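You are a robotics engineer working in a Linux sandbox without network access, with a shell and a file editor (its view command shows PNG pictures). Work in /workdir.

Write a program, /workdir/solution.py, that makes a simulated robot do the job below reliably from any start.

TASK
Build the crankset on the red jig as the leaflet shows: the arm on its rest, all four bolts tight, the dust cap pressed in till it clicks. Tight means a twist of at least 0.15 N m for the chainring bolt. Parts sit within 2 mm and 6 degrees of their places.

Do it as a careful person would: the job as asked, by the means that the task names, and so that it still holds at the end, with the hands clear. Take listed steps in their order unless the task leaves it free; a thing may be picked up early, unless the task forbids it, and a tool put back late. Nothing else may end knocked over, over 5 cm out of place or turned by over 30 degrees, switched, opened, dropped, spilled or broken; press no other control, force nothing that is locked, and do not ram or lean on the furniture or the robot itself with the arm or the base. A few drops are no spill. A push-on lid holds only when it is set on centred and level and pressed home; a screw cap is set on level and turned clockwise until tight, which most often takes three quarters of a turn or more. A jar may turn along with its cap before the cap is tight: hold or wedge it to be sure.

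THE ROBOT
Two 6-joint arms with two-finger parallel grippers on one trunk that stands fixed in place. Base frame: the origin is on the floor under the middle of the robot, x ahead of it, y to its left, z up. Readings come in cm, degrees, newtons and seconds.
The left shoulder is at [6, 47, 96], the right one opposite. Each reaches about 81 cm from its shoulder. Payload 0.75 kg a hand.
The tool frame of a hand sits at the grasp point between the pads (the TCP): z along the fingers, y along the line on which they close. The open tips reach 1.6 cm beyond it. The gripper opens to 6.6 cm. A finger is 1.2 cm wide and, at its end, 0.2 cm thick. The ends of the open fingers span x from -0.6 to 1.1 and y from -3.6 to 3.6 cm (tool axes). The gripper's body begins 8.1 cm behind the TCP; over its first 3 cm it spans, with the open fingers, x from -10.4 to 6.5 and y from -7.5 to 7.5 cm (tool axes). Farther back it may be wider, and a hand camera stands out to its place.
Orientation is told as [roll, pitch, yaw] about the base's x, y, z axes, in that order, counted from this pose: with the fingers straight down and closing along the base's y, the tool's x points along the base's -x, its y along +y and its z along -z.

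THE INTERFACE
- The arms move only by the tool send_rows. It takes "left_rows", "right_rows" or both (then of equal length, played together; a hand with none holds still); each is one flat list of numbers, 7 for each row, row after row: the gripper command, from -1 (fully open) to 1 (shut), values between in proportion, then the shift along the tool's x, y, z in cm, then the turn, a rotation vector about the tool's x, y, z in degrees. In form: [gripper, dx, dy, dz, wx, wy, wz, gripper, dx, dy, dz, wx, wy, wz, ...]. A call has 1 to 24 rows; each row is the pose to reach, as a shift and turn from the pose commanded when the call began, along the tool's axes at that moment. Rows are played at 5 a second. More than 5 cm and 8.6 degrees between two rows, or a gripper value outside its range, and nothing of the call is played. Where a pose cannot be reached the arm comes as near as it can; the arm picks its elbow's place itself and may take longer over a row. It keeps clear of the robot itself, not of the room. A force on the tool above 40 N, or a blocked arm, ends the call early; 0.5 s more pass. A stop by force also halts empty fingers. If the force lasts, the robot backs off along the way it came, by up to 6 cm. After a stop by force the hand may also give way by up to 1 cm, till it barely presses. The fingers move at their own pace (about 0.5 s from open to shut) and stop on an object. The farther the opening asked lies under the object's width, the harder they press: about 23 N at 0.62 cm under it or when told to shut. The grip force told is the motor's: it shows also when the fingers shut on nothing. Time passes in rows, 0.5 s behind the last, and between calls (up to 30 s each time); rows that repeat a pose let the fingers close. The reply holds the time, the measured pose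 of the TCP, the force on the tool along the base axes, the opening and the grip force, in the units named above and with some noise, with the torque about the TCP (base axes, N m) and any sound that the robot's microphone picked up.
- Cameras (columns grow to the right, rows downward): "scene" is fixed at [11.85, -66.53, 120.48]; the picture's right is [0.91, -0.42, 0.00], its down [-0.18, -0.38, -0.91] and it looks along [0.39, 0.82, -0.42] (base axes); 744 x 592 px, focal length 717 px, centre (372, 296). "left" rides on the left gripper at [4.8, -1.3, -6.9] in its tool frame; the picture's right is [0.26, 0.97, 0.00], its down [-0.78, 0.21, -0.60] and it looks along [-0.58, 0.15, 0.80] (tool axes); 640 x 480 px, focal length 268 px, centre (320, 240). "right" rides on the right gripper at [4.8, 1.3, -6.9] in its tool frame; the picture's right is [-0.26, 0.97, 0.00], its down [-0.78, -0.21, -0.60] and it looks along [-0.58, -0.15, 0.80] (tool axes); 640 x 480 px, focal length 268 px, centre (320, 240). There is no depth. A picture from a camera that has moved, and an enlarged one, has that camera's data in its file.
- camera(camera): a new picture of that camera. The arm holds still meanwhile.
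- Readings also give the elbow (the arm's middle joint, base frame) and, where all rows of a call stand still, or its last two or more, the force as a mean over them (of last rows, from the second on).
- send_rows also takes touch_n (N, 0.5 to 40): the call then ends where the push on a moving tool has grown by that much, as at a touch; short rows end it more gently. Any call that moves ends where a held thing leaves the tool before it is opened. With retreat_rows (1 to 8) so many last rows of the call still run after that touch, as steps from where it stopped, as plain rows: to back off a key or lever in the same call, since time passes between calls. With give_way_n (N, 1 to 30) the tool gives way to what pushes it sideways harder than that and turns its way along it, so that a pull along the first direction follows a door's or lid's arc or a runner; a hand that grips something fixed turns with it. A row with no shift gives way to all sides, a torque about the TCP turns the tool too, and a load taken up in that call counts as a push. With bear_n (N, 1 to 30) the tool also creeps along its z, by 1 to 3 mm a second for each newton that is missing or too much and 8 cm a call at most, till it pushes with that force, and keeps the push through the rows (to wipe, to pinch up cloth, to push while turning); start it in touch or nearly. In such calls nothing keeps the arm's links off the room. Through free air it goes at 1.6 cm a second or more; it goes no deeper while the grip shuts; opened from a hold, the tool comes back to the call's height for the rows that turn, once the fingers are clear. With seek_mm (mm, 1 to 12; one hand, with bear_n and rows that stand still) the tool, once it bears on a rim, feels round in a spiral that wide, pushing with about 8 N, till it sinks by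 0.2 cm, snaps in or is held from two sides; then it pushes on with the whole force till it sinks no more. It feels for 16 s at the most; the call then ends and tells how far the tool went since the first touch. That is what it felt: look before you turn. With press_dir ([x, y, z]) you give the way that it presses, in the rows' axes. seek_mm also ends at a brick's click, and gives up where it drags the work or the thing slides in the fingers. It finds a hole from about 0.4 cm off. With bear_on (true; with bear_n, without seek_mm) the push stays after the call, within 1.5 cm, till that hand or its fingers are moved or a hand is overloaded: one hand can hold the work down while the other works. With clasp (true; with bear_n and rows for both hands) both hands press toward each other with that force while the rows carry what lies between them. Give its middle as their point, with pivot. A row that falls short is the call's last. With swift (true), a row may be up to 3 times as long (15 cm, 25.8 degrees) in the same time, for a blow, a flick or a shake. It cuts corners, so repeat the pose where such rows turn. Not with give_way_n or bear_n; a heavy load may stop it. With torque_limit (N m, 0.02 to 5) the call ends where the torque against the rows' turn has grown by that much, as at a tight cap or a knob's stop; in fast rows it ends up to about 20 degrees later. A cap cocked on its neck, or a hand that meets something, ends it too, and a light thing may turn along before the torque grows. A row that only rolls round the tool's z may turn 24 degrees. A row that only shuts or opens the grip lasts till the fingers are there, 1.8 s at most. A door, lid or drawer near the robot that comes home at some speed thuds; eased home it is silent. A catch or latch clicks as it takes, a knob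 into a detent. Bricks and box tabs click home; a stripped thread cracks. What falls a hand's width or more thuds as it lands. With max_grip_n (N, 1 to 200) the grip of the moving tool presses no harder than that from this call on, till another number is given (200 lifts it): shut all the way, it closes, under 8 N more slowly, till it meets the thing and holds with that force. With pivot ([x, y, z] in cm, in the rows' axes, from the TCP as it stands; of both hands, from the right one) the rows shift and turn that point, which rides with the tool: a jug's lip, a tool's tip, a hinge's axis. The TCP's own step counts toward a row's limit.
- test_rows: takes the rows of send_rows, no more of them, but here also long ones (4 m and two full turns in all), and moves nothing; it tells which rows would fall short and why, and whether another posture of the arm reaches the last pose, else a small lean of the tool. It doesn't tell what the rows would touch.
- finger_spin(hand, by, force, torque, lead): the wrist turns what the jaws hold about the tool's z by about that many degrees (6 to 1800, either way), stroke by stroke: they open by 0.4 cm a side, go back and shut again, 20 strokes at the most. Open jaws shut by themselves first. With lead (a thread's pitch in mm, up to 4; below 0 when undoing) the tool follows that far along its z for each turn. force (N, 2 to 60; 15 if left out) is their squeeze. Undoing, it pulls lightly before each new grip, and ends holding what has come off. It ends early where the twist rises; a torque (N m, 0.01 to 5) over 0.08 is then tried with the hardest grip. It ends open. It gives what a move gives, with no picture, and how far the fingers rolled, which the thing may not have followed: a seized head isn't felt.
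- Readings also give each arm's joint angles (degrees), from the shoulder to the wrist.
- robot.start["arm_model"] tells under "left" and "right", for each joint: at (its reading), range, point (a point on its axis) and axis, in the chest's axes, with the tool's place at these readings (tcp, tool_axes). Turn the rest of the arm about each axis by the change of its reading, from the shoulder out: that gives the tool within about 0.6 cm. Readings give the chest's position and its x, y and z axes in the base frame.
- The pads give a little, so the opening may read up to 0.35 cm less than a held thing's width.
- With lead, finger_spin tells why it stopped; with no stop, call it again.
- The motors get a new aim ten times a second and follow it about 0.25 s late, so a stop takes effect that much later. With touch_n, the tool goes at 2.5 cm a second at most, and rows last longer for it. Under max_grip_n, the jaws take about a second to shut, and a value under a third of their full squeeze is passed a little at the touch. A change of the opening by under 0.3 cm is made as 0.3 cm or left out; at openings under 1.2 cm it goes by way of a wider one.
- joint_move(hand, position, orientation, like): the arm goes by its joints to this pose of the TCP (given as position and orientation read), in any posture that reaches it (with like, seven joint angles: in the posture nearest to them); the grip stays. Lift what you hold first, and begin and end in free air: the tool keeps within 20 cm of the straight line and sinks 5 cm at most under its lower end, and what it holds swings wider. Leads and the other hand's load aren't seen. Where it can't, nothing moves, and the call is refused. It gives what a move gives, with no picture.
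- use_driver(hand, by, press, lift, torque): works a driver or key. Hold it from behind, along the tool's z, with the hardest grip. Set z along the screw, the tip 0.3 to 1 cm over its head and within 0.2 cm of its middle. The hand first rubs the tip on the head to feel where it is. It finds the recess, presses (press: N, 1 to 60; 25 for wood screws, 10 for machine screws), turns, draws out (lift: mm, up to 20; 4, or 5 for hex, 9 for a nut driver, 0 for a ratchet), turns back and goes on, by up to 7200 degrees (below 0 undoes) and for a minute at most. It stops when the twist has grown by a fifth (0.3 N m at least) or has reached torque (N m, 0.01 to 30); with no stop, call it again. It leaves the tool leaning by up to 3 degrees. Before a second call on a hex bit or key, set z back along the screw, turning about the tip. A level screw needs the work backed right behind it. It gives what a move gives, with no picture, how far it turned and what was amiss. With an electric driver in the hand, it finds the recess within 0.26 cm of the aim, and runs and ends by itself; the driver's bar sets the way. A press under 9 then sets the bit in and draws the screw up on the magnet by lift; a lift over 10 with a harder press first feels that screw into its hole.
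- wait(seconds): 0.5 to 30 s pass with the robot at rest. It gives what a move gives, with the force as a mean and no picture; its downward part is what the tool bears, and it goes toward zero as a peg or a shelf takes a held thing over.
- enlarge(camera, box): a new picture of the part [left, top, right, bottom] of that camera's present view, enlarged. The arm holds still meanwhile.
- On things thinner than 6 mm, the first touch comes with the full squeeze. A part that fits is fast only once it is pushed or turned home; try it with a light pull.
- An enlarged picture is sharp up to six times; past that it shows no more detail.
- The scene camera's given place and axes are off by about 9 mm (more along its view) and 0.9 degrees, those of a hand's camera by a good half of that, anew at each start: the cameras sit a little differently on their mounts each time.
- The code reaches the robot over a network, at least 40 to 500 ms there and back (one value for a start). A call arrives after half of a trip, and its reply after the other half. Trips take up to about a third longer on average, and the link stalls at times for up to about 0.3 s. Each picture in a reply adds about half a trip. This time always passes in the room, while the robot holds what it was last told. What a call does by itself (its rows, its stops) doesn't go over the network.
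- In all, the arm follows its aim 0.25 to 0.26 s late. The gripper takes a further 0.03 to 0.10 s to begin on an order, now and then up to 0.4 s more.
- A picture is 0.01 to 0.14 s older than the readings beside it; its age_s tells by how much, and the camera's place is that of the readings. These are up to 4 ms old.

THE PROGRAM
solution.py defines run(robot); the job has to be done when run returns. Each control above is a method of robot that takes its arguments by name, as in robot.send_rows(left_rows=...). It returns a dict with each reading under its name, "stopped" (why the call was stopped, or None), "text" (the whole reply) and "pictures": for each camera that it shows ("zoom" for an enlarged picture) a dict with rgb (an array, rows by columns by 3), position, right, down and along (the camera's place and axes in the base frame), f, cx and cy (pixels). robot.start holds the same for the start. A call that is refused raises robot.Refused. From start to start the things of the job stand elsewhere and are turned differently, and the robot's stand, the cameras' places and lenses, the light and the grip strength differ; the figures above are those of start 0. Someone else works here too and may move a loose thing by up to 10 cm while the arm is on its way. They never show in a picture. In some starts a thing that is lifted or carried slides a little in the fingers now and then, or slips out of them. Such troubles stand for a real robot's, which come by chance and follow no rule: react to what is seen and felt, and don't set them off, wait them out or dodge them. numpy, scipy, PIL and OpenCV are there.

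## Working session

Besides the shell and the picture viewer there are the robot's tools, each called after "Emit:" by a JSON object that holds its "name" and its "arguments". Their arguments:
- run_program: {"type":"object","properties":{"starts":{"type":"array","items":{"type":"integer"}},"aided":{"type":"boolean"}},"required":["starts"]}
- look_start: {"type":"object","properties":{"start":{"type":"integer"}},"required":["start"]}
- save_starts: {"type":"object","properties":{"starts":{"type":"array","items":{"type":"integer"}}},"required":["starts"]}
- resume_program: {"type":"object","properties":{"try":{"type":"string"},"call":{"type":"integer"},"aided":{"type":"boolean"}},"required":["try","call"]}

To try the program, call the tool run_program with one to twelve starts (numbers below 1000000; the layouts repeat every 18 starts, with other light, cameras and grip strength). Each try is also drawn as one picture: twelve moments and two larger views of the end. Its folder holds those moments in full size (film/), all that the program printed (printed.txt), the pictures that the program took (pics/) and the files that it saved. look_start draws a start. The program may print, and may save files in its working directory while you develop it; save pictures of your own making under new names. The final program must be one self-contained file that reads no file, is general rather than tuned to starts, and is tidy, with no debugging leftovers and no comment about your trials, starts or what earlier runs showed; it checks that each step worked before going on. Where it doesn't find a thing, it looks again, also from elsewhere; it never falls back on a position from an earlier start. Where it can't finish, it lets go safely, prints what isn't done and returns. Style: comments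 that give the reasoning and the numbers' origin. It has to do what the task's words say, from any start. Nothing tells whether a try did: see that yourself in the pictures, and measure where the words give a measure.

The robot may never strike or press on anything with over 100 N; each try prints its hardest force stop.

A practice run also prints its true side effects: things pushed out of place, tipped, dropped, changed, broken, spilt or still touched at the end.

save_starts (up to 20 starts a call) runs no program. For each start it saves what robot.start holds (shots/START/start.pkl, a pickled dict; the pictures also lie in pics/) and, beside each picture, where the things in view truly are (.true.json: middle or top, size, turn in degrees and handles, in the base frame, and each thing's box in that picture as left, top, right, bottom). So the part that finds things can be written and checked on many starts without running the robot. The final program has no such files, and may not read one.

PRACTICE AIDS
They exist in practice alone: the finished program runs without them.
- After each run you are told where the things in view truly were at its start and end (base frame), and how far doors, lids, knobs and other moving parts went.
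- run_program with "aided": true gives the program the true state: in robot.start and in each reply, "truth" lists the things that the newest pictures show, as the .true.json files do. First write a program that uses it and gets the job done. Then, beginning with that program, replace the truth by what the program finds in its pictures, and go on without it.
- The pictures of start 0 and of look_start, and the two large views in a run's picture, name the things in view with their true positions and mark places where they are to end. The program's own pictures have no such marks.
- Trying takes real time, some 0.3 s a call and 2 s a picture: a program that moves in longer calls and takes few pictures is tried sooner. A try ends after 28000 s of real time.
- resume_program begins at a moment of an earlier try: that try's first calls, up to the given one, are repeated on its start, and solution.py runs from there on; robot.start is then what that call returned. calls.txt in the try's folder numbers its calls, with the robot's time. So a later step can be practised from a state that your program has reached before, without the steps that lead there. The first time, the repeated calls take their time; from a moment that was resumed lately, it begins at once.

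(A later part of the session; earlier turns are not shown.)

```bash
cd /workdir && cat src/g_arm.py
```

```text
# ---------------------------------------------------------------------------------------------
# Moving.  Each soft joint stops short of its command by an angle that depends on the way it
# last ran (friction), so commands lead the wanted angle by that much; the leads are learned.
# ---------------------------------------------------------------------------------------------

FULL_STRETCH = 59.0  # of 60.6 from shoulder to wrist; beyond it, friction reads as over 40 N
PLAY = np.array([0.16, 0.96, 0.5, 0.15, 0.18, 0.18])  # half the friction band of each joint
STILL = np.array([0.02, 0.02, 0.03, 0.05, 0.04, 0.1])  # smaller steps are not worth making
FINE_JOINTS = [1, 3, 4, 5]
STIFFNESS = np.array([43, 265, 227, 10.4, 37, 10.4])  # N m a radian, measured under load
TIP = np.array([0.32, 0.0, 1.6])  # midway between the fingers' ends, in the tool frame


class Mishap(Exception):
    """A step went wrong and may be tried again."""


class Unreachable(Mishap):
    """A step cannot be done from where things are."""


class Arm(Model):
    def __init__(self, robot, side):
        super().__init__(side)
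        self.robot = robot
        self.bias, self.opening, self.learned = np.zeros(3), 6.6, np.zeros(6)
        self.heard_click = False
        self.bend = 1  # the wrist is bent down; -1 while it is bent up, for the hex key
        self.table_rise = 0.0  # how much higher than thought this arm has felt the table
        self.take(robot.start)
        self.aim = self.reading
        self.load = self.held = None  # the part in the fingers, and its pose in the tool frame

    def take(self, reply):
        self.reply = reply
        self.heard_click |= any(word in str(reply.get("heard")) for word in ("click", "snap"))
        self.reading = read_pose(reply, self.side)
        self.width = reply[self.side + "_width"]
        self.q = backward(self.shoulder, shift(*self.bias) @ self.reading)

    @property
    def tool(self):
        return self.true_pose(self.q)

    def strain(self, tools, above=3.0):
        """How awkward each pose is; infinite where it, or the pose `above` it, is out of reach.

        A nearly straight arm or wrist is close to a singularity, where it moves inexactly.
        """
        _, _, elbow, roll, pitch, spin = np.moveaxis(self.joints_for(tools), -1, 0)
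        pitch = pitch * self.bend
        out = wrist_of(tools) - self.base
        stretch = np.maximum(norm(out, axis=-1), norm(out + above * UP, axis=-1))
        cost = (((stretch - 54).clip(0) / 3) ** 2 + ((32 - pitch).clip(0) / 10) ** 2
                + (roll / 70) ** 2 + (spin / 110) ** 2)
        return np.where((stretch < FULL_STRETCH - 0.2) & (pitch > 13) & (pitch < 120) & (elbow < 168)
                        & (np.abs(roll) < 85) & (np.abs(spin) < 160), cost, np.inf)

    def bearing(self, point):
        return np.degrees(np.arctan2(point[1] - self.base[1], point[0] - self.base[0]))

    def slack(self, q):
        """The command under which each joint rests amid its friction band: weight pulls it down."""
        reach = norm((wrist_of(forward(self.shoulder, q)) - self.shoulder)[:2])
        return q + self.learned + np.array([0, -0.025 * reach, -0.5, 0, 0.08, 0])

    def view_from(self, picture):
        """A picture's data tell the hand's pose without the readings' small steady error."""
        view = View(self, picture)
        error = forward(self.shoulder, view.q)[:3, 3] - self.reading[:3, 3] - self.bias
        self.bias = self.bias + (0.15 if self.bias.any() else 1) * error.clip(-0.1, 0.1)
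        self.q = view.q
        return view

    def look(self):
        view = self.view_from(self.robot.camera(camera=self.side)["pictures"][self.side])
        self.lens = view.f, view.centre
        return view

    def zoom(self, points, most=6.0):
        """An enlarged picture that just holds these points."""
        f, centre = self.lens
        p = apply(inv(self.tool @ self.mount), np.reshape(points, (-1, 3)))
        u = centre + f * p[:, :2] / np.maximum(p[:, 2:], 1.0)
        size = np.array([640, 480])
        half = size * np.clip((np.ptp(u, axis=0) / size).max(), 1 / most, 1) / 2
        middle = np.clip((u.min(0) + u.max(0)) / 2, half, size - half)
        box = [int(round(x)) for x in (*(middle - half), *(middle + half))]
        return self.view_from(self.robot.enlarge(camera=self.side, box=box)["pictures"]["zoom"])

    def anchor(self, tool=None):
        """Rows count from a command that is never told; an absolute move makes it known."""
        q = self.slack(self.q if tool is None else self.joints_for(tool))
        aim, mirror = forward(self.shoulder, q), 1 if self.side == "right" else -1
        like = np.insert(q * (mirror, 1, 1, mirror, 1, mirror), 2, 0)  # as the readings count them
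        angles = Rotation.from_matrix((aim @ FINGERS_DOWN)[:3, :3]).as_euler("xyz", degrees=True)
        try:
            self.take(self.robot.joint_move(hand=self.side, position=aim[:3, 3].tolist(),
                                            orientation=angles.tolist(), like=like.tolist()))
        except self.robot.Refused as refusal:
            dbg("REFUSED", refusal)  # DEV
            return  # the command as reckoned stays good to some millimetres
        self.aim = aim

    def send(self, aims, openings=None, **options):
        """Play commanded poses, one to a row or more if it is long, in as few calls as can be."""
        rows, longest = [(self.aim, self.opening)], 3 if options.get("swift") else 1
        for aim, opening in zip(aims, openings or [self.opening] * len(aims)):
            last, step = rows[-1][0], to_steps(inv(rows[-1][0]) @ aim)
            most = 23.5 if norm(step[:5]) < 1e-6 else 8.5  # a mere roll may be faster
            count = int(max(norm(step[:3]) / 4.9, norm(step[3:]) / most) / longest) + 1
            rows += [(last @ from_steps(step * (i + 1) / count), opening) for i in range(count)]
        for first in range(1, len(rows), 24):
            part = rows[first:first + 24]
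            numbers = [[np.clip(1 - opening / 3.3, -1, 1), *to_steps(inv(self.aim) @ pose)]
                       for pose, opening in part]
            self.take(self.robot.send_rows(**{self.side + "_rows": np.ravel(numbers).tolist()},
                                           **options))
            self.aim, self.opening = part[-1]
            if self.reply["stopped"]:
                self.aim = forward(self.shoulder, self.slack(self.q))  # it stays where it is
                raise Mishap(f"the {self.side} arm stopped: {self.reply['stopped']}")

    def between(self, start, end, pace):
        """Poses from start to end, `pace` cm or 2.4 times as many degrees apart at most."""
        move = end[:3, 3] - start[:3, 3]
        spin = to_steps(inv(start) @ end)[3:]
        count = max(norm(move) / pace, norm(spin) / min(7.4, 2.4 * pace))
        # The last steps are short, so that the lagging arm cuts no corner and does not overshoot.
        times = np.arange(1, np.ceil(count) + 1) / max(np.ceil(count), 1) if count > 1 else [1.0]
        if norm(move) > 1.5 and pace > 1:
            times = np.r_[times[:-1], 1 - 0.4 / len(times), 1 - 0.12 / len(times), 1]
        poses = [shift(*(t * move)) @ start @ from_steps(np.r_[0, 0, 0, t * spin]) for t in times]
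        for i, pose in enumerate(poses):
            out = wrist_of(pose) - self.base
            poses[i] = shift(*(out * min(0, FULL_STRETCH / norm(out) - 1))) @ pose
        return poses

    def route(self, targets, pace, start=None):
        """Long turns are split as the joints go, since the short way round may pass their stops."""
        poses, here = [], self.tool if start is None else start
        for target in targets:
            qa, qb, origin = self.joints_for(here), self.joints_for(target), place_of(here)
            pieces = int(np.abs(qa - qb)[[0, 3, 5]].sum() / 165) + 1
            for share in np.arange(1, pieces) / pieces:
                middle = self.true_pose(qa + share * (qb - qa))
                middle[:3, 3] = origin + share * (target[:3, 3] - origin)
                poses, here = poses + self.between(here, middle, pace), middle
            poses, here = poses + self.between(here, target, pace), target
        return poses

    def commands(self, poses):
        """Commands that lead each joint by its friction, and the way in which each ran last."""
        aims, turning_point, way = [], self.q.copy(), np.zeros(6)
        for pose in poses:
            q = self.joints_for(pose)
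            step = q - turning_point
            runs = (np.abs(step) > STILL) | (step * way > 0)
            way = np.where(runs, np.sign(step), way)
            turning_point = np.where(runs, q, turning_point)
            aims.append(forward(self.shoulder, self.slack(q) + way * PLAY))
        return aims, way

    def go(self, *targets, pace=3.6, opening=None, free=True):
        """Straight lines through the targets.  In free air, what is missed is learned."""
        before, poses = self.q, self.route(targets, pace)
        aims, way = self.commands(poses)
        self.opening = self.opening if opening is None else opening
        self.send(aims)
        if norm(self.miss(poses[-1], TIP) / (3, 3, 3, 12)) > 1:
            raise Mishap(f"the {self.side} hand has not arrived")
        if free:
            wanted = self.joints_for(poses[-1])
            ran = (way != 0) & (np.abs(wanted - before) > 0.3)
            self.learned = self.learned + 0.3 * ran * np.clip(wanted - self.q, -1.5, 1.5)
            self.robot.notes.append(("go", self.side, before, wanted, self.q, way, backward(self.shoulder, self.aim), self.reply["time"], self.load and self.load.kind.name))  # DEV

    def travel(self, blocks, *targets, opening=None):
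        """Up, over and down to the first target, just high enough for the hand and its load."""
        balls = hand_balls(max(self.width, opening or 0))
        if self.load:
            bulk = underside(self.load.kind.blocks)
            balls = np.vstack([balls, np.c_[apply(self.held, bulk[:, :3]), bulk[:, 3]]])
        ends = self.tool, targets[0]
        margin = min(1.5, clearance(blocks, balls, ends).max())
        for level in TABLE + np.arange(2, 24, 1.5):
            corners = [raised(end, level - end[2, 3]) if end[2, 3] < level else end for end in ends]
            crossing = corners[:1] + self.route(corners[1:], 1.5, corners[0])
            if clearance(blocks, balls, crossing).min() >= margin:
                break
        # The arm trails its command and cuts corners, so it goes a little higher on a long way.
        extra = min(1.5, 0.15 * norm(ends[0][:2, 3] - ends[1][:2, 3]))
        corners = [raised(end, level + extra - end[2, 3]) for end in ends if end[2, 3] < level + extra]
        self.go(*corners, *targets, opening=opening)

    def fine_step(self, point, miss):
        """Joint steps that shift `point` (tool frame) and turn the heading by `miss`.

        The waist and the elbow stay put: their long levers make their steps too coarse.
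        """
        tool, slopes, step = self.tool, [], np.zeros(6)
        for joint in FINE_JOINTS:
            other = self.true_pose(self.q + 0.01 * np.eye(6)[joint])
            slopes.append(self.miss(other, point, tool) / 0.01)
        step[FINE_JOINTS] = np.linalg.solve(np.array(slopes).T, miss)
        return step

    def miss(self, target, point, tool=None):
        """The shift of `point` and the turn about the upright that lead to the target."""
        tool = self.tool if tool is None else tool
        return np.r_[apply(target, point) - apply(tool, point), to_steps(target @ inv(tool))[5]]

    def settle(self, target, tolerance):
        """Trim the fingers' ends onto a target; tolerance: (sideways, upright)."""
        tapper, miss = Tapper(self, target, TIP), self.miss(target, TIP)
        for _ in range(4):
            if norm(miss[:2]) < tolerance[0] and abs(miss[2]) < tolerance[1]:
                break
            miss = tapper.tap(0.2, 0.0)
            tapper.deepen(-0.7 * miss[2])
        return miss

    def grip(self, opening, **options):
        self.opening = opening
        self.send([self.aim], **options)

    def roll(self, angle, **options):
        """Turn the last joint alone, clockwise seen from behind."""
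        self.send([self.aim @ turn(2, angle * share) for share in (1 / 3, 2 / 3, 1)], **options)

    def relax(self):
        """Stop pressing: command each joint to where it is."""
        self.send([forward(self.shoulder, self.slack(self.q))])

    def bear_down(self, force):
        """Push straight down with the fingers' ends, then let up.

        Each joint is bent by just its share of the force; a command that merely lay deeper would
        push sideways as well.  A friction of up to 8 N fades while the push lasts.
        """
        q, tip = self.q, apply(self.tool, TIP)
        levers = np.array([(tip - apply(self.true_pose(q + step), TIP))[2]
                           for step in 0.01 * np.eye(6)]) / np.radians(0.01) / 100
        bend = np.degrees(force * levers / STIFFNESS) + PLAY * np.clip(levers / 0.05, -1, 1)
        self.send([forward(self.shoulder, self.slack(q) + share * bend)
                   for share in (0.2, 0.4, 0.55, 0.7, 0.85, 1, 1, 1, 1, 1, 0.6, 0.3, 0)])

    def drag(self, way):
        """Pull something heavy along the table, in short steps, till it has come this far.

        The load bends the soft joints, so what they lag is added to their commands; not so for
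        the shoulder, which would only press down or lift.
        """
        start, lead = self.tool, np.zeros(6)
        poses = [shift(*(way * far / norm(way))) @ start for far in np.arange(0.4, norm(way) + 1.5, 0.35)]
        for pose, aim in zip(poses, self.commands(poses)[0]):
            self.send([forward(self.shoulder, backward(self.shoulder, aim) + lead)])
            dbg("   drag", self.miss(pose, TIP), lead, self.reply[self.side + "_contact_force"])  # DEV
            if norm(self.miss(start, TIP)[:2]) > norm(way) - 0.15:
                break
            lead += 0.2 * (self.joints_for(pose) - self.q) * (1, 0, 1, 1, 1, 1)
        self.relax()

    def viewpoint(self, blocks, point, distance, swing=0.0, lean=0.0):
        """A pose that points at `point`, as near as may be to this distance, swing and lean."""
        wishes = [(distance + back, swing + aside, more) for back in (0, 3, 7, 12)
                  for aside in range(-45, 46, 15) for more in LEANS]
        poses = np.array([reach_to(point, self.bearing(point) + s, k, d) for d, s, k in wishes])
        cost = 0.3 * self.strain(poses) + (((wishes - np.array([distance, swing, lean]))
                                            / (3, 25, 15)) ** 2).sum(1)
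        cost[clearance(blocks, hand_balls(self.opening), poses) < 1.2] = np.inf
        if not np.isfinite(cost.min()):
            raise Unreachable(f"the {self.side} hand cannot look there")
        return poses[np.argmin(cost)]


def reach_to(point, heading, lean, back=0.0):
    """The tool pose with the fingers' ends at `point`, or `back` short of it."""
    return shift(*point) @ tool_axes(heading, lean) @ shift(*(-TIP - back * UP))


def raised(pose, height):
    return shift(0, 0, height) @ pose


class Tapper:
    """Sets a held part down again and again.  Each move lands some 0.5 mm off at random, more
    than most fits allow, so the mean miss is trimmed away and a lucky tap goes in."""

    def __init__(self, arm, target, point):
        self.arm, self.point, self.target, self.count = arm, point, target, 0
        self.command = arm.slack(arm.q + arm.fine_step(point, arm.miss(target, point)))
        self.down = arm.fine_step(point, [0, 0, -1, 0])
        self.last = arm.slack(arm.q)

    def aim_at(self, target):
        self.command = self.command + self.arm.fine_step(
            self.point, self.arm.miss(target, self.point, self.target))
        self.target = target

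    def level(self, depth, way, command=None):
        command = self.command if command is None else command
        return command + depth * self.down + way * PLAY[1] * np.eye(6)[1]

    def deepen(self, depth):
        self.command = self.command + depth * self.down

    def play(self, commands):
        self.arm.send([forward(self.arm.shoulder, c) for c in commands])
        return self.arm.miss(self.target, self.point)

    def land(self):
        """Come down onto a surface near the target, with some 3 N, and let up at once.

        The last of the way is the shoulder's alone, so that a stopped hand does not creep.
        """
        sink = np.degrees(1 / norm((self.target[:3, 3] - self.arm.base)[:2])) * np.eye(6)[1]
        rows = [self.level(-0.4, 1) + depth * sink for depth in (0, 0.3, 0.55, 0.8, 0.8)]
        return self.play([self.level(-0.8, 1)] + rows + [self.level(-0.4, 0) + 0.4 * sink])

    def tap(self, lift, press):
        """Up by `lift`, over, and down till `press` under the target; gives what is missing."""
        rows = [self.level(-lift, -1, self.last)] * (self.count > 0) + [self.level(-lift, -1)]
        miss = self.play(rows + [self.level(depth, 1) for depth in (-lift / 2, min(press, 0.05), press)])
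        self.last, self.count = self.command, self.count + 1
        gain = max(0.35, 0.9 / self.count)
        self.command = self.command + self.arm.fine_step(self.point, miss * (gain, gain, 0, gain))
        dbg("     tap", turn(2, -self.arm.q[0])[:3, :3] @ miss[:3] * 10, miss[3])  # DEV
        return miss

    def feel(self, press):
        """Tap till two taps end equally deep, so on a surface; gives its depth under the target."""
        total = 0.0
        for i in range(5):
            depth = self.tap(0.3, press)[2]
            self.aim_at(raised(self.target, -depth))
            total += depth
            if i and abs(depth) < 0.08:
                break
        return total
```

```bash
cd /workdir && cat src/h_survey.py && tail -8 src/c_vision.py && head -14 src/d_shapes.py
```

```text
# ---------------------------------------------------------------------------------------------
# Finding the jig, the boards and the parts.
# ---------------------------------------------------------------------------------------------

# Views for calibration, in the slab's frame: (point, distance, swing, lean).  They turn each
# wrist joint well both ways.
JIG_SIGHTS = (((5, 0, 1), 16, 0, 8), ((1, 0, 4), 7, 45, 0), ((1, 0, 4), 7, -45, 0),
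              ((0, 0, 4), 6, 0, 25))
BOARD_SIGHTS = (((0, 0, 2), 22, -25, 10), ((-9, -3, 2), 12, 20, 0), ((6, -5, 2), 14, -45, 0),
                ((-4, -4, 2), 13, -20, 28))
TABLE_GRID = np.stack(np.meshgrid(np.arange(15.0, 85), np.arange(-65.0, 75), TABLE), -1)[:, :, 0]
LEVEL_HAND = reach_to(np.array([48.0, -50.0, TABLE + 30]), -4, 85)  # room to turn the wrist up
GOOD_SHARE = 0.5  # a part in plain view shows 0.7 to 0.95 of its edges, anything else under 0.4


def specks(view, blocks):
    """Pixels of small things on the table or the boards, the most striking first.

    On a top view of the picture, a small thing has edges in all directions, unlike a board's rim
    or a shadow; the weaker direction is its score.  What the blocks hide is left out.
    """
    hidden = finger_cover(view)
    for points in map(corners_of, blocks):
        if apply(inv(view.camera), points)[:, 2].min() > 1:
            outline = cv2.convexHull(view.pixels(points).clip(-9999, 9999).astype(np.int32))
            cv2.fillConvexPoly(hidden, outline, 1)
    eye, line = view.camera[:3, 3], np.arange(-36, 36, 0.15)
    grid = np.stack(np.meshgrid(line + eye[0], line + eye[1], TABLE + 1), -1)[:, :, 0]
    u = view.pixels(grid)
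    clear = 1 - cv2.dilate(hidden, np.ones((5, 5), np.uint8)).astype(np.float32)
    seen = ((sample(clear, u, cv2.BORDER_CONSTANT) > 0.99) & ((grid - eye) @ view.camera[:3, 2] > 3)
            & (norm(grid - eye, axis=-1) < 1.8 * (eye[2] - TABLE))).astype(np.float32)
    top = sample(view.image, u)
    top /= cv2.GaussianBlur(top.mean(2) + 0.05, (0, 0), 10)[..., None]
    gx, gy = (cv2.Sobel(top, -1, *k, scale=1 / 8) * cv2.erode(seen, None)[..., None]
              for k in ((1, 0), (0, 1)))
    xx, xy, yy = (cv2.GaussianBlur(a.sum(2), (0, 0), 3.5) for a in (gx * gx, gx * gy, gy * gy))
    score = np.sqrt(np.maximum((xx + yy) / 2 - np.hypot((xx - yy) / 2, xy), 0))
    score += 0.2 * cv2.GaussianBlur(sample(is_orange(view).astype(np.float32), u) * seen, (0, 0), 6)
    peaks = (score == cv2.dilate(score, np.ones((15, 15), np.uint8))) & (seen > 0) & (score > 0.04)
    return u[peaks][np.argsort(-score[peaks])]


def match(view, kind, guess, radius):
    """The best fit of a part that lies about level within `radius` of a guess, turned any way."""
    if kind.small:
        yaws, spread = np.arange(0, kind.period, 20), [0.08, 0.08, 0.07, 0.1, 0.1 + kind.tilts[-1] / 3, 8]
    else:
        yaws, spread = np.arange(0, kind.period, 4), [0.2, 0.2, 0.2, 0.5, 1.5, 2]
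    spread[5] *= 0.001 if kind.round else 1
    level, keep = flat(*guess[:3, 3], yaw_of(guess)), 5 if kind.period == 360 else 3
    fits = [find(view, kind.shape, pose @ turn(1, tilt), spread) for tilt in kind.tilts
            for pose in scan(view, about(kind.shape, turn(1, -tilt)), level, radius, yaws, keep)]
    if kind is not kind.upright:
        for found in fits:
            found.share = shaded_share(view, kind.shape, found.pose)
    return max(fits, key=lambda found: found.share)


class Part:
    def __init__(self, kind, pose):
        self.kind, self.pose, self.lost, self.fitted = kind, pose, False, False


class Finder:
    """The two arms, and what is known of the room."""

    def __init__(self, robot):
        self.robot = robot
        self.left, self.right = self.arms = Arm(robot, "left"), Arm(robot, "right")
        self.slabs, self.fixtures, self.furniture, self.parts = TABLE_BLOCK, np.zeros((0, 8)), {}, []
        self.bare = np.zeros(TABLE_GRID.shape[:2], np.uint8)
        self.overlooked = []  # parts that a plan takes to be out of the way

    def furnish(self, name, pose, blocks):
        """Enter the jig or a board, or move it."""
        self.furniture[name] = placed(pose, blocks)
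        self.slabs = np.vstack([TABLE_BLOCK] + [group[:1] for group in self.furniture.values()])
        self.fixtures = np.vstack([group[1:] for group in self.furniture.values()])

    def things(self, without=None):
        """The blocks of all that stands on the slabs, but for parts in hand and one more."""
        skip = (without, self.left.load, self.right.load, *self.overlooked)
        return np.vstack([self.fixtures] + [placed(p.pose, p.kind.blocks) for p in self.parts
                                            if p not in skip and not p.lost])

    def room(self, without=None):
        return np.vstack([self.slabs, self.things(without)])

    def ground(self, point):
        return max(slab[7] for slab in self.slabs if within(slab, point)[0] or slab[7] == TABLE)

    def park(self, arm):
        """Fold an arm away before its own shoulder, out of the other's reach."""
        home = reach_to(np.array([29.0, 1.06 * arm.shoulder[1], TABLE + 22]), 0, 0)
        if arm.bend < 0:
            arm.go(raised(arm.tool, 5), LEVEL_HAND)
            arm.bend = 1
            arm.anchor(home)
        if norm(arm.tool[:3, 3] - home[:3, 3]) > 3:
            arm.travel(self.room(), home)

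    def use(self, arm):
        self.park(self.right if arm is self.left else self.left)

    def look_from(self, arm, point, distance, swing=0.0):
        """The camera sees a wide band across the point that the fingers aim at, 14 cm deep."""
        self.use(arm)
        arm.opening = 6.6
        arm.travel(self.room(), arm.viewpoint(self.room(), point, distance, swing))
        return arm.look()

    def learn_arm(self, arm, colour, shape, corners, top, blocks, sights):
        """Calibrate an arm on a slab; gives the slab's pose."""
        view = arm.view_from(self.robot.start["pictures"][arm.side])
        arm.lens = view.f, view.centre
        fingers = seat_camera(view)
        balance_colours(view)
        for station in (None, (38, 0.3), (38, 0.7), (38, 0.0), (48, 0.4)):
            arm.set_offsets(np.zeros(6))
            if station:
                view = self.look_from(arm, (station[0], station[1] * arm.shoulder[1], TABLE), 28)
            pose, fits = slab_guess(view, colour, corners, top), []
            if pose is None:
                continue
            for sight, loose in zip((None,) + sights, [(4, 2.5), (1.5, 1)] + [(0.5, 0.4)] * 3):
                if sight:
                    room = np.vstack([self.room(), placed(pose, blocks)])
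                    arm.travel(room, arm.viewpoint(room, apply(pose, sight[0]), *sight[1:]))
                    view = arm.look()
                fits.append(find_slab(view, colour, shape, corners, top, pose, *loose))
                if fits[-1].share < 0.15:
                    break
                pose, misses = calibrate(arm, fingers, fits, pose)
            else:
                dbg(arm.side, arm.offsets, pose[:3, 3], round(yaw_of(pose), 1), np.array(misses), np.array([f.share for f in fits]))  # DEV
                if np.median(misses) < 1.0:  # pixels
                    arm.set_level(TABLE - pose[2, 3])
                    return flat(*pose[:2, 3], TABLE, yaw_of(pose))
        raise Mishap(f"the {arm.side} hand's camera finds no board to go by")

    def sight(self, arm, part, radius):
        """Fit a part that is within `radius` of where it is thought to be."""
        kind, guess = part.kind, part.pose
        if kind.small:
            view = arm.zoom(ball(apply(guess, kind.middle), kind.size + radius))
            found = match(view, kind, guess, radius)
        else:
            view = arm.look()
            found = find(view, kind.shape, guess, (radius / 2, radius / 2, 0.15, 0.5, 1.5, 3 * radius),
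                         count=900)
        show("sight", view, (kind.shape, found.pose))  # DEV
        dbg("  sight", kind.name, found.share, to_steps(inv(guess) @ found.pose))  # DEV
        return found

    def map_table(self, view):
        green = sample(is_green(view) & (1 - finger_cover(view)), view.pixels(TABLE_GRID),
                       cv2.BORDER_CONSTANT)
        self.bare |= green & (norm(TABLE_GRID - view.camera[:3, 3], axis=-1) < 50)

    def small_parts(self, view, kinds, zone):
        """Enlarge the specks in a zone, any at its middle first; yields new parts of these kinds."""
        pixels = specks(view, self.things())
        pixels = pixels[within(zone, view.on_level(pixels, TABLE + 1))][:7]
        for pixel in sorted(pixels, key=lambda p: norm(view.on_level(p, TABLE + 1)[:2] - zone[:2]) > 3):
            # The speck may lie on any slab that its ray meets.
            places = [(*view.on_level(pixel, z + 0.6)[:2], z) for z in np.unique(self.slabs[:, 7])]
            places = [p for p in places if abs(self.ground(p) - p[2]) < 0.01] or places
            if clearance(self.things(), np.array([(0, 0, 0.6, 0)]), shift(*places[0])) < 0.3:
                continue
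            zoom = view.arm.zoom(np.vstack([ball(p + 0.6 * UP, 2.3) for p in places]))
            found, form = max(((match(zoom, form, shift(*p), 1.0), form) for p in places
                               for kind in kinds for form in kind.forms), key=lambda x: x[0].share)
            show("speck", zoom, (form.shape, found.pose))  # DEV
            dbg("  speck", form.name, form is form.upright, found.share, found.seen, found.pose[:3, 3])  # DEV
            if found.share > GOOD_SHARE and found.seen > 40:
                x, y, z = found.pose[:3, 3]
                level = min(places, key=lambda p: abs(p[2] - z))[2]
                yield Part(form, flat(x, y, level, yaw_of(found.pose)))

    def large_part(self, view, kind, guess, radius):
        """A ring or the crank near a guess: on its stand, or else on a board or the table."""
        for z in (guess[2, 3], TABLE + BOARD_TOP, TABLE):
            found = match(view, kind, raised(guess, z - guess[2, 3]), radius)
            show("large", view, (kind.shape, found.pose))  # DEV
            dbg("  large", kind.name, found.share, found.seen, found.pose[:3, 3], yaw_of(found.pose))  # DEV
            if found.share > GOOD_SHARE and found.seen > 100:
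                return Part(kind, found.pose)
        return None

    def search(self, part, radius=13.0):
        """Look for a part from ever other sides, about where it last was."""
        kind, last = part.kind.upright, apply(part.pose, part.kind.middle) * (1, 1, 0) + TABLE * UP
        arms = sorted(self.arms, key=lambda arm: norm(last - arm.base))
        for back, swing in ((2, 0), (-7, 0), (11, 0), (2, 45), (2, -45)):
            for arm in [arm for arm in arms if norm(last - arm.base) < 80]:
                try:
                    view = self.look_from(arm, last - polar(back, arm.bearing(last) + swing), 18, swing)
                except Unreachable:
                    continue
                if kind.small:
                    found = next(self.small_parts(view, [kind], pillar(*last[:2], radius, 0, 0)), None)
                else:
                    found = self.large_part(view, kind, part.pose, radius)
                if found:
                    part.kind, part.pose, part.lost = found.kind, found.pose, False
                    return
        raise Unreachable(f"the {kind.name} is nowhere to be seen")


    for _ in range(keep):
        k, i = np.unravel_index(np.argmax(scores), scores.shape)
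        poses.append(moves[i] @ guess @ turn(2, yaws[k]))
        alike = np.abs(wrap(np.array(yaws) - yaws[k])) < 45
        scores[np.ix_(alike, norm(grid - grid[i], axis=1) < max(0.3, 3 * step))] = -1
    return poses


# ---------------------------------------------------------------------------------------------
# The things of the job, with their measured sizes.  A shape gives the edges seen from `eye`.
# ---------------------------------------------------------------------------------------------

TABLE = 74.0
HOLE_ANGLES = (45.0, 135.0, 225.0, 315.0)
HOLES = polar(5.2, np.array(HOLE_ANGLES))  # a 104 mm bolt circle

# Jig: origin on the table amid the four posts, x toward the rest.
PLATE = np.array([(-6.18, -6.18), (18.98, -6.18), (18.98, 6.18), (-6.18, 6.18)])
PLATE_TOP, POST_TOP, POST_RADIUS = 1.16, 4.2, 1.205
POCKET_FLATS = 1.44
REST_X, REST_TOP = 14.5, 6.3
JIG_DRUMS = ([(x, y, POST_RADIUS, PLATE_TOP, POST_TOP) for x, y, _ in HOLES]
```

```bash
cd /workdir && cat src/i_handle.py
```

```text
# ---------------------------------------------------------------------------------------------
# Handling parts: choosing a grasp, taking a part, and setting it down.
# ---------------------------------------------------------------------------------------------

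GAP = 1.2  # the fingers open this much wider than the part
PADS = shift(0.32, 0, 1.2)  # where the pads bear, in the tool frame
DETOUR = 2.5  # what setting a part down on the way costs, next to the grasps' awkwardness


def transfers(kind, here, there):
    """The cost of each grasp from here to there, for each turn that leaves the part the same."""
    steps = range(0, len(HEADINGS), kind.period // HEADING_STEP)
    return here[..., None, :, :] + np.stack([np.roll(there, -k, -2) for k in steps], -3)


def cheapest(kind, here, there):
    return transfers(kind, here, there).min((-3, -2, -1))


class Handler(Finder):
    def grasp_costs(self, arm, part, poses, gap=GAP):
        """What each of a part's grasps costs, with the part at this pose or at each of these."""
        kind = part.kind
        tools = poses[..., None, None, :, :] @ kind.grasps[kind.taken]
        cost = arm.strain(tools) + (LEANS / 30) ** 2
        ok = np.isfinite(cost)
        if ok.any():
            room, balls = self.room(part), hand_balls(kind.width + gap)
            ends = balls[:, 2] > 0
            body = clearance(room, balls[~ends], tools[ok])
            clear = np.minimum(body, clearance(room, balls[ends], tools[ok]) + 0.1) > 0
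            cost[ok] += np.where(clear, 2 * (1 - body).clip(0) ** 2, np.inf)
        table = np.full(poses.shape[:-2] + kind.grasps.shape[:2], np.inf)
        table[..., kind.taken, :] = cost
        return table

    def plan(self, arm, part, goal):
        """The best grasp for a transfer, and the goal turned as that grasp needs it."""
        kind = part.kind
        total = transfers(kind, *(self.grasp_costs(arm, part, pose) for pose in (part.pose, goal)))
        k, i, j = np.unravel_index(np.argmin(total), total.shape)
        if not np.isfinite(total[k, i, j]):
            raise Mishap(f"the {kind.name} cannot be reached")
        dbg("  plan", arm.side, total[k, i, j], "lean", LEANS[j])  # DEV
        return kind.grasps[i, j], goal @ turn(2, k * kind.period)

    def spots(self, part, arms, reserved=np.zeros((0, 8))):
        """Poses on bare table that suit these arms, and what their want of room costs.

        The crank may jut out over the table's front edge, as long as its feet are on the table.
        """
        kind, known = part.kind, self.bare.copy()
        for slab in self.slabs[1:]:
            known |= within(slab, TABLE_GRID).reshape(known.shape)
        known = cv2.morphologyEx(known, cv2.MORPH_CLOSE, np.ones((5, 5), np.uint8))
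        rim = cv2.distanceTransform(np.pad(known, 1), cv2.DIST_L2, 5)[1:-1, 1:-1]
        vacant = (known | (known.cumsum(1) == 0)).astype(np.float32)
        step = 2 if kind.small else 1
        places = TABLE_GRID[::step, ::step][(rim * self.bare)[::step, ::step] > 2.5]
        far = np.max([np.abs(norm((places - arm.base)[:, :2], axis=1) - 45) for arm in arms], 0)
        yaws = np.arange(0, 360, 5 + 10 * kind.small) if kind.period == 360 else [0]
        nearest = np.argsort(far)[:400]
        if not len(nearest):
            raise Unreachable("no bare place on the table has been seen")
        poses = (from_steps(np.pad(places[nearest], ((0, 0), (0, 3))))[:, None]
                 @ np.array([turn(2, yaw) @ shift(-kind.grip_x) for yaw in yaws])).reshape(-1, 4, 4)
        far, outline = np.repeat(far[nearest], len(yaws)), underside(kind.blocks) + (0, 0, 0.8, 0)

        def least(chart, points, at):
            cells = points[:, :2] @ at[:, :2, :2].transpose(0, 2, 1) + at[:, None, :2, 3]
            return sample(chart, cells - TABLE_GRID[0, 0, :2], cv2.BORDER_CONSTANT).min(1)

        room = np.vstack([self.room(part)[1:], reserved])
        free = least(rim, CRANK_FEET if kind is CRANK else outline, poses) - 0.7
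        for points in (outline[::13], outline):  # a few points weed out most poses cheaply
            ok = free > 0.7
            if ok.any():
                free[ok] = np.minimum.reduce([free[ok], 9 * least(vacant, points, poses[ok]),
                                              clearance(room, points, poses[ok])])
        cost = np.where(free > 0.7, 0.3 * (3.5 - free).clip(0) ** 2, np.inf)
        best = np.argsort(far + 2 * cost)[:1400 // kind.taken.sum()]
        return poses[best], cost[best]

    def best_move(self, part, spots, cost):
        """The cheapest way to put a part on one of these spots: its cost, the arm and the spot."""
        totals = np.array([cost + cheapest(part.kind, self.grasp_costs(arm, part, part.pose),
                                           self.grasp_costs(arm, part, spots)) for arm in self.arms])
        k, i = np.unravel_index(np.argmin(totals), totals.shape)
        return totals[k, i], self.arms[k], spots[i]

    def best_way(self, part, goal):
        """Only the left arm reaches the jig.  Where it cannot well take the part there in one
        grasp, either arm first moves the part to a better spot; else the spot given is None."""
        kind, left = part.kind, self.left
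        there = self.grasp_costs(left, part, goal)
        direct = cheapest(kind, self.grasp_costs(left, part, part.pose), there), left, None
        if direct[0] < there.min() + DETOUR + 1:
            return direct
        spots, cost = self.spots(part, self.arms)
        onward = cost + cheapest(kind, self.grasp_costs(left, part, spots), there) + DETOUR
        return min(direct, self.best_move(part, spots, onward), key=lambda way: way[0])

    def strewn(self):
        """The small parts that lie on the table itself."""
        return [part for part in self.parts
                if part.kind.small and not part.lost and part.pose[2, 3] < TABLE + 0.5]

    def clear_away(self, blocks, margin):
        """Move the small parts that lie within `margin` of these blocks."""
        reserved = blocks + (0, 0, 0, 0, 0, margin, -1, 1)
        for part in self.strewn():
            if clearance(reserved, underside(part.kind.blocks), part.pose) < 0:
                cost, arm, spot = self.best_move(part, *self.spots(part, self.arms, reserved))
                dbg("  clear", part.kind.name, cost, arm.side, spot[:3, 3])  # DEV
                if np.isfinite(cost):
                    self.move(arm, part, spot)

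    def bring_in_reach(self, part, goal):
        cost, arm, spot = self.best_way(part, goal)
        if cost > 3 * DETOUR and not part.kind.small:
            self.overlooked = self.strewn()  # there is little bare table that both arms reach
            try:
                freer, _, place = self.best_way(part, goal)
            finally:
                self.overlooked = []
            if freer < cost - DETOUR:
                self.clear_away(placed(place, part.kind.blocks), 2.5)
                cost, arm, spot = self.best_way(part, goal)
        dbg("  way", cost, arm.side, spot is not None and (spot[:3, 3], yaw_of(spot)))  # DEV
        if not np.isfinite(cost):
            raise Unreachable(f"the {part.kind.name} cannot be brought to its place")
        if spot is not None:
            self.move(arm, part, spot)

    def stand_up(self, part):
        """A lying part is taken leaning to one side and put down leaning to the other.  Where the
        hand cannot lean that way, it first lays the part down in a better direction."""
        kind, options = part.kind, []
        for arm in self.arms:
            spots, cost = self.spots(part, [arm])
            here, laid = (self.grasp_costs(arm, part, poses) for poses in (part.pose, spots))
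            stood = spots[:, None] @ kind.stood
            there = (self.grasp_costs(arm, part, stood) + cost[:, None, None, None]
                     + 3 * np.linspace(0, 1, len(kind.stood))[:, None, None] ** 2)
            direct = cheapest(kind, here, there)
            i, j = np.unravel_index(np.argmin(direct), direct.shape)
            options.append((direct[i, j], arm, stood[i, j], spots[i]))
            turned = cheapest(kind, here, laid) + cheapest(kind, laid, there.min((0, 1))) + cost
            options.append((turned.min() + DETOUR, arm, spots[np.argmin(turned)], None))
        cost, arm, goal, standing = min(options, key=lambda option: option[0])
        dbg("  stand up", [round(o[0], 1) for o in options], goal[:3, 3])  # DEV
        if not np.isfinite(cost):
            raise Unreachable(f"the lying {kind.name} cannot be stood up")
        self.move(arm, part, goal)
        if standing is not None:
            part.kind, part.pose = kind.upright, standing

    def move(self, arm, part, goal):
        self.set_down(arm, self.pick(arm, part, goal))

    def fetch(self, part, goal):
        """Get a part into the left hand, wherever and however it lies; gives the goal as pick does."""
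        if part.lost:
            self.search(part)
        for _ in range(3):
            if part.kind is not part.kind.upright:
                self.stand_up(part)
        if part.kind is not part.kind.upright:
            raise Mishap(f"the {part.kind.name} still lies on its side")
        self.bring_in_reach(part, goal)
        return self.pick(self.left, part, goal)

    def look_at_load(self, arm, view):
        """Fit the part in the fingers; it may have slid along the pads and swung between them."""
        kind, pads = arm.load.kind, inv(arm.held) @ PADS
        spin, best = 0.01 if kind.round else 1.0, None
        for slide, swing in ((0.1, 2), (0.4, 9)):
            rock = 7 if kind is SPACER else 0.3 + 0.3 * swing  # a spacer is held along two lines
            found = find(view, about(kind.shape, pads), view.tool @ PADS,
                         (slide, 0.03 + 0.2 * slide, slide, rock, swing, spin), count=400 + 100 * swing)
            dbg("  load", found.share, to_steps(inv(view.tool @ PADS) @ found.pose))  # DEV
            if best is None or found.share > best.share + 0.08:
                best = found
            if best.share > 0.65:
                break
        arm.held = inv(view.tool) @ best.pose @ inv(pads)
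        show("load", view, (kind.shape, view.tool @ arm.held))  # DEV

    def holds(self, arm, kind):
        """The pads give a little, and a bolt's head has flats."""
        return -0.45 < arm.width - kind.width < 0.25

    def pick(self, arm, part, goal):
        """Take a part so that it can be set at `goal`; gives the goal as the grasp needs it turned."""
        kind = part.kind
        self.use(arm)
        grasp, _ = self.plan(arm, part, goal)
        arm.travel(self.room(), raised(part.pose @ grasp, 3.5), opening=kind.width + GAP)
        found = self.sight(arm, part, 1.2)
        if found.share < GOOD_SHARE:
            part.lost = True
            raise Mishap(f"the {kind.name} is not where it was")
        part.pose = raised(found.pose, part.pose[2, 3] - found.pose[2, 3])
        grasp, goal = self.plan(arm, part, goal)
        target = found.pose @ grasp
        arm.go(raised(target, 3.0), raised(target, 1.5), target, pace=2.5)
        miss = arm.settle(target, (0.2, kind.depth_tolerance))
        arm.grip(0)
        dbg("  gripped", miss, "width", arm.width, arm.reply[arm.side + "_grip_force"])  # DEV
        if not self.holds(arm, kind):
            raise Mishap(f"the {kind.name} is not in the fingers")
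        held = inv(arm.tool) @ found.pose
        arm.load, arm.held = part, shift(0, (inv(grasp) - held)[1, 3], 0) @ held
        arm.go(raised(target, 1.0), raised(target, 2.2), pace=1.2, free=False)
        return goal

    def let_go(self, arm):
        """Open the fingers and rise clear."""
        part, start = arm.load, arm.tool
        part.pose, arm.load = start @ arm.held, None
        arm.grip(part.kind.width + GAP)
        arm.go(raised(start, 1.2), raised(start, 3.0), pace=1.5, free=False)

    def view_of_load(self, arm, *more):
        """A picture of the part in the fingers and of these points, as large as they allow."""
        kind = arm.load.kind
        if not self.holds(arm, kind):
            raise Mishap(f"the {kind.name} has slipped from the fingers")
        if not kind.small:
            return arm.look()
        middle = apply(arm.tool @ arm.held, kind.middle)
        return arm.zoom(np.vstack([ball(middle, kind.size + 0.3), *more]))

    def set_down(self, arm, goal):
        """Put the part in the fingers on the table."""
        part = arm.load
        arm.travel(self.room(), raised(goal @ inv(arm.held), 1.5 + arm.table_rise))
        self.look_at_load(arm, self.view_of_load(arm))
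        if part.kind.upright is BOLT and tilt_of(arm.tool @ arm.held @ inv(goal)) > 2:  # it topples at 14
            arm.go(raised(goal @ inv(arm.held), 1.2 + arm.table_rise), pace=1.0)
        tapper = Tapper(arm, raised(goal @ inv(arm.held), arm.table_rise), arm.held[:3, 3])
        for _ in range(4):
            depth = tapper.land()[2]
            dbg("  down", depth, arm.table_rise, arm.reply[arm.side + "_contact_force"])  # DEV
            if depth < 0.2:
                break
            tapper.aim_at(raised(tapper.target, -depth))  # it has met nothing yet
        if part.kind.small and part.kind is part.kind.upright:
            arm.table_rise = np.clip((arm.tool @ arm.held - goal)[2, 3], -0.5, 0.6)
        self.let_go(arm)
        part.pose = flat(*part.pose[:2, 3], goal[2, 3], yaw_of(part.pose))

    def insert(self, arm, goal, entry, landmark, place, aside=(0, 0, 0), ledge=None):
        """Bring the part in the fingers into a close fit that begins `entry` over its seat `goal`.

        The part and a landmark (a shape at `place`) are measured in one picture, taken with the
        part a little `aside` where it would hide the landmark.  Pictures tell heights only within
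        2 mm; where that will not do, the part first feels a `ledge`, a point told from the fit's
        mouth.  Gives the Tapper that got it in.
        """
        kind, seat = arm.load.kind, goal
        for attempt, short in enumerate((0.04, 0.08, 0.0, 0.04, 0.12, -0.04)):
            hover = shift(*aside) @ raised(seat, entry + 1.0) @ inv(arm.held)
            if attempt:
                arm.go(raised(arm.tool, 1.0), hover, pace=1.0, free=False)
            else:
                arm.travel(self.room(), raised(hover, 1.5), hover)
            view = self.view_of_load(arm, ball(raised(seat, entry)[:3, 3], kind.size + 0.4))
            self.look_at_load(arm, view)
            found = find(view, landmark, place, (0.08, 0.08, 0.05, 0.1, 0.1, 0.3))
            show("mark", view, (kind.shape, view.tool @ arm.held), (landmark, found.pose))  # DEV
            dbg("  mark", found.share, to_steps(inv(place) @ found.pose), "tilt", tilt_of(view.tool @ arm.held))  # DEV
            if found.share < 0.17:  # the part hides much of it: 0.3 and more is usual
                raise Mishap(f"the place for the {kind.name} is not where it was")
            seat = flat(*found.pose[:3, 3], yaw_of(found.pose)) @ inv(place) @ goal
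            # Under load the hand creeps outward, so the aim is a little short, and it is varied.
            mouth = shift(*polar(-short, arm.q[0], entry)) @ seat
            if kind.round:
                mouth = flat(*mouth[:3, 3], yaw_of(arm.tool @ arm.held))
            if any(aside) or tilt_of(arm.tool @ arm.held) > 1:
                arm.go(raised(mouth, 0.8) @ inv(arm.held), pace=1.0)
            tapper = Tapper(arm, mouth @ inv(arm.held), arm.held[:3, 3])
            if ledge is not None:
                tapper.aim_at(shift(*ledge) @ tapper.target)
                felt = tapper.feel(0.35)
                dbg("  ledge", felt)  # DEV
                tapper.aim_at(shift(*-ledge) @ tapper.target)
            for _ in range(5):
                depth = tapper.tap(0.3, 0.4)[2]
                if depth > 0.15:
                    return tapper
                if depth < -0.12:  # it has not come down yet
                    tapper.deepen(-depth)
        raise Mishap(f"the {kind.name} does not go in")
```

```bash
cd /workdir && cat src/j_key.py
```

```text
# ---------------------------------------------------------------------------------------------
# The hex key.  Only the right arm reaches its holder and only the left one the jig, so it is
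# handed over: the right hand takes the handle's end from the side, the left its middle.  The left
# hand leans, so that its camera sees the tip past the handle and so that it reaches farther.
# ---------------------------------------------------------------------------------------------

HANDLE = shift(z=HANDLE_HEIGHT)
RIGHT_ON_KEY = grasp_at(np.array([-2.3, 0, 10.45]), 0, 82)
LEFT_ON_KEY = [shift(-0.3) @ HANDLE @ tool_axes(180, lean) @ shift(-0.32, 0, -0.9)
               for lean in range(28, 45, 4)]
MEETING = flat(32, 1, TABLE + 11, 68)  # easy for both arms, and the tip clears the crankset
KEY_OPENING = KEY.width + 2.0
TWIST = 0.3  # N m: twice what is asked, since the wrist's friction blurs the reading by 0.05
TWIST_STEPS = np.arange(4, 41, 4)  # the key's play and all that gives add up to some 25 degrees


class Mechanic(Handler):
    def __init__(self, robot):
        super().__init__(robot)
        self.board = self.left_to_right = None

    def has_key(self, arm):
        return arm.load is not None and arm.load.kind is KEY

    def take_key(self):
        arm, stand = self.right, self.board @ KEY_STAND
        self.park(self.left)
        if arm.bend > 0:
            self.park(arm)
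            arm.bend = -1
            arm.anchor(LEVEL_HAND)
        target = stand @ RIGHT_ON_KEY
        arm.go(raised(target, 8), raised(target, 3.5), opening=KEY_OPENING)
        arm.go(raised(target, 2), raised(target, 1), target, pace=1.5)
        arm.grip(0)
        dbg("  key gripped", arm.miss(target, TIP), arm.width)  # DEV
        if not self.holds(arm, KEY):
            raise Mishap("the hex key is not in the fingers")
        arm.load, arm.held = Part(KEY, stand), inv(arm.tool) @ stand
        arm.go(raised(arm.tool, 2), raised(arm.tool, 6), raised(arm.tool, 10), pace=1.5, free=False)

    def see_key(self, guess, spread):
        """The key's pose, as the left camera sees it."""
        view = self.left.look()
        found = find(view, about(key_shape, HANDLE), guess @ HANDLE,
                     (spread, spread, spread, 1, 1.5, 1.5), count=1200)
        show("key", view, (key_shape, found.pose @ inv(HANDLE)))  # DEV
        dbg("  key", found.share, to_steps(inv(guess @ HANDLE) @ found.pose))  # DEV
        if found.share < 0.4:
            raise Mishap("the hex key is not to be seen")
        return found.pose @ inv(HANDLE)

    def pass_key(self, giver, taker, key, grasp):
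        """The taker comes along its fingers; the giver lets go only when the taker holds."""
        taker.go(key @ grasp @ shift(z=-2), key @ grasp, pace=1.5)
        taker.grip(0)
        dbg("  passed", to_steps(inv(taker.tool) @ key @ grasp), taker.width)  # DEV
        if not self.holds(taker, KEY):
            raise Mishap("the hex key was not handed over")
        # The pads square the handle, but leave it where it was along them.
        off = to_steps(inv(taker.tool) @ key @ grasp) * (1, 0, 1, 0, 1, 0)
        taker.load, taker.held, giver.load = giver.load, from_steps(off) @ inv(grasp), None
        giver.grip(KEY_OPENING)
        giver.go(giver.tool @ shift(z=-2), giver.tool @ shift(z=-5), pace=2, free=False)

    def twist_costs(self, top, grasp, yaws):
        """How awkward it is to twist the key on a bolt's head, beginning at each of these yaws."""
        tools = np.array([[flat(*top, yaw - turned) @ grasp for turned in (0, 15, 30)] for yaw in yaws])
        return self.left.strain(tools, 0.5).max(1)

    def key_to_left(self, tops):
        """The left hand takes the key with the lean that suits the bolts' heads at `tops`."""
        left, right = self.arms
        if not right.load:
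            raise Unreachable("the hex key is not at hand")
        yaws = np.arange(0, 360, 10)
        grasp = min(LEFT_ON_KEY, key=lambda g: sum(
            self.twist_costs(top, g, yaws).reshape(6, -1).min(0).clip(0, 9).mean() for top in tops))
        right.go(MEETING @ inv(right.held))
        key = right.tool @ right.held
        left.go(raised(key @ grasp @ shift(z=-7), 3), key @ grasp @ shift(z=-7), opening=KEY_OPENING)
        key = self.see_key(key, 0.6)
        left.go(key @ grasp @ shift(z=-5))
        key = self.see_key(key, 0.15)
        self.left_to_right = right.tool @ right.held @ inv(key)
        self.pass_key(right, left, key, grasp)
        right.go(right.tool @ shift(z=-6))

    def see_head(self, view, bolt):
        """The pose of a seated bolt, with x toward a corner of its recess."""
        found = find(view, head_shape, bolt, (0.12, 0.12, 0.05, 0.1, 0.1, 0.01))
        if found.share < 0.4:
            raise Mishap("a bolt's head is not to be seen")
        poses = np.array([found.pose @ turn(2, yaw) for yaw in range(0, 60, 3)])
        scores = [likeness(view, view.edges_of(recess_shape, pose), pose[None], 1)[0] for pose in poses]
        found = fit([view], lambda eye: np.vstack([head_shape(eye), recess_shape(eye)]),
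                    poses[np.argmax(scores)], (0.03, 0.03, 0.02, 0.1, 0.1, 3), (3, 2, 2))
        dbg("  head", found.share, max(scores), found.pose[:3, 3] - bolt[:3, 3], "phase", yaw_of(found.pose) % 60)  # DEV
        return flat(*found.pose[:3, 3], yaw_of(found.pose))

    def see_tip(self, view):
        """The key sways in the fingers, about the pads."""
        arm = self.left
        pads = inv(arm.held) @ PADS
        found = find(view, about(key_shape, pads), view.tool @ PADS, (0.005, 0.005, 0.005, 0.5, 0.8, 0.01))
        dbg("  tip", found.share, to_steps(inv(view.tool @ PADS) @ found.pose))  # DEV
        if found.share > 0.4:
            arm.held = inv(view.tool) @ found.pose @ inv(pads)

    def seat_key(self, part):
        """Tap the key into a bolt's recess, 0.38 cm deep.  Head and tip are measured in one picture,
        which leaves the tip's place along the line of sight open; a touch on the head tells that."""
        arm, yaw = self.left, None
        for spin in (0, 2.5, -2.5, 0, 5, -5):
            for _ in range(3):
                top = apply(part.pose, BOLT_LENGTH * UP)
                yaws = np.arange(0, 360, 10) if yaw is None else yaw_of(part.pose) + np.arange(0, 360, 60)
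                cost = self.twist_costs(top, inv(arm.held), yaws)
                if not np.isfinite(cost.min()):
                    raise Unreachable("the hex key does not reach a bolt")
                last, yaw = yaw, yaws[np.argmin(cost)]
                hover = flat(*(top + 1.4 * UP), yaw + spin) @ inv(arm.held)
                if last is None:
                    arm.travel(self.room(), raised(hover, 1.5), hover)
                    self.look_at_load(arm, self.view_of_load(arm))
                else:
                    arm.go(raised(arm.tool, max(0, hover[2, 3] - arm.tool[2, 3])), hover, pace=2, free=False)
                view = arm.zoom(np.vstack([ball(top, 1.1), ball(apply(arm.tool @ arm.held, UP), 1.2)]))
                part.pose = self.see_head(view, part.pose)
                self.see_tip(view)
                show("aim", view, (key_shape, view.tool @ arm.held), (head_shape, part.pose), (recess_shape, part.pose))  # DEV
                if abs(wrap(yaw_of(part.pose) - yaw, 60)) < 4 and last is not None:
                    break
            top, yaw = apply(part.pose, BOLT_LENGTH * UP), yaw + wrap(yaw_of(part.pose) - yaw, 60)
            sight = top - view.camera[:3, 3]
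            ledge = shift(*(0.3 * sight * (1, 1, 0) / norm(sight[:2])))
            mouth = flat(*top, yaw + spin)
            arm.go(raised(ledge @ mouth, 0.7) @ inv(arm.held), pace=1.0)
            tapper = Tapper(arm, ledge @ mouth @ inv(arm.held), arm.held[:3, 3])
            depth = tapper.feel(0.3)
            arm.held = shift(*(arm.tool[:3, :3].T @ sight * depth / sight[2])) @ arm.held
            dbg("  felt", depth, "tilt", tilt_of(arm.tool @ arm.held))  # DEV
            tapper.point = arm.held[:3, 3]
            tapper.aim_at(mouth @ inv(arm.held))
            for _ in range(7):
                if tapper.tap(0.3, 0.4)[2] > 0.2:
                    return
        raise Mishap("the hex key does not go into a bolt")

    def twist_key(self):
        """Turn the seated key step by step, ease it off and draw it out; gives the highest twist.

        The last wrist joint bears the twist, less by the cosine of the hand's lean.
        """
        arm, start = self.left, self.left.tool
        tip, width, twists = shift(*apply(start, arm.held[:3, 3])), arm.width, []

        def hand(angle, height):
            return raised(tip @ turn(2, -angle) @ inv(tip) @ start, height)

        def twist_at(aim):
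            arm.send([aim] * 3)
            dbg("   twist", np.dot(arm.reply["left_ft_torque"], arm.tool[:3, 2]) / start[2, 2], "w", arm.width, "yaw", yaw_of(arm.tool @ arm.held), "lag", backward(arm.shoulder, aim)[5] - arm.q[5], apply(arm.tool, arm.held[:3, 3]) - tip[:3, 3], TRUTH(tip[:3, 3]))  # DEV
            return np.dot(arm.reply["left_ft_torque"], arm.tool[:3, 2]) / start[2, 2]

        for angle, aim in zip(TWIST_STEPS, arm.commands([hand(a, -0.25) for a in TWIST_STEPS])[0]):
            twists.append(twist_at(aim))
            if twists[-1] > TWIST or arm.width > width + 0.15:  # the handle pries the fingers apart
                break
        show("twisted", arm.zoom(ball(tip[:3, 3], 1.3)), (key_shape, arm.tool @ arm.held))  # DEV
        for angle in angle - np.arange(4, 21, 3):
            if twist_at(arm.commands([hand(angle, -0.1)])[0][0]) < 0.03:
                break
        arm.go(hand(angle, 0.4), hand(angle, 1.8), pace=0.4, free=False)
        dbg("   out", TRUTH(tip[:3, 3]))  # DEV
        return max(twists)

    def key_to_right(self):
        left, right = self.arms
        if not self.has_key(left):
            return
        meeting = inv(self.left_to_right) @ MEETING
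        left.travel(self.room(), meeting @ inv(left.held))
        self.look_at_load(left, self.view_of_load(left))
        key = self.left_to_right @ left.tool @ left.held
        right.go(key @ RIGHT_ON_KEY @ shift(z=-5), opening=KEY_OPENING)
        self.pass_key(left, right, key, RIGHT_ON_KEY)
        key = self.see_key(inv(self.left_to_right) @ right.tool @ right.held, 0.15)
        right.held = inv(right.tool) @ self.left_to_right @ key

    def return_key(self):
        arm, stand = self.right, self.board @ KEY_STAND
        if not self.has_key(arm):
            return
        self.park(self.left)
        home = stand @ inv(arm.held)
        arm.go(raised(home, 10), raised(home, HOLDER_DEPTH + 1))
        for aside in [np.zeros(3)] * 3 + list(polar(0.1 * np.sqrt(np.arange(2, 20)), 137.5 * np.arange(18))):
            over = shift(*aside) @ raised(home, HOLDER_DEPTH)
            arm.go(raised(over, 0.6), raised(over, -0.8), pace=0.4, free=False)
            miss = arm.miss(raised(over, -0.8), arm.held[:3, 3])
            dbg("  key tap", miss)  # DEV
            if miss[2] > -0.35:
                break
        else:
            raise Mishap("the hex key does not go into its holder")
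        arm.go(raised(home, 0.3), pace=1.0, free=False)
        arm.load = None
        arm.grip(KEY_OPENING)
        arm.go(raised(arm.tool, 3), raised(arm.tool, 6), free=False)



    def abandon_key(self):
        """A key that will not go back is let go with its tip on the table or the empty board."""
        for arm in filter(self.has_key, self.arms):
            self.use(arm)
            if arm is self.left:
                places, cost = self.spots(Part(BOLT, np.eye(4)), [arm])
            else:
                places, cost = self.board @ shift(2, 0, BOARD_TOP)[None], np.zeros(1)
            tools = places[:, None] @ np.array([turn(2, a) @ inv(arm.held) for a in range(0, 360, 15)])
            cost = cost[:, None] + arm.strain(tools)
            target = tools[np.unravel_index(np.argmin(cost), cost.shape)]
            arm.go(raised(target, 9), raised(target, 2), target, pace=2)
            arm.load = None
            arm.grip(6.6)
            arm.go(arm.tool @ shift(z=-4), free=False)
```

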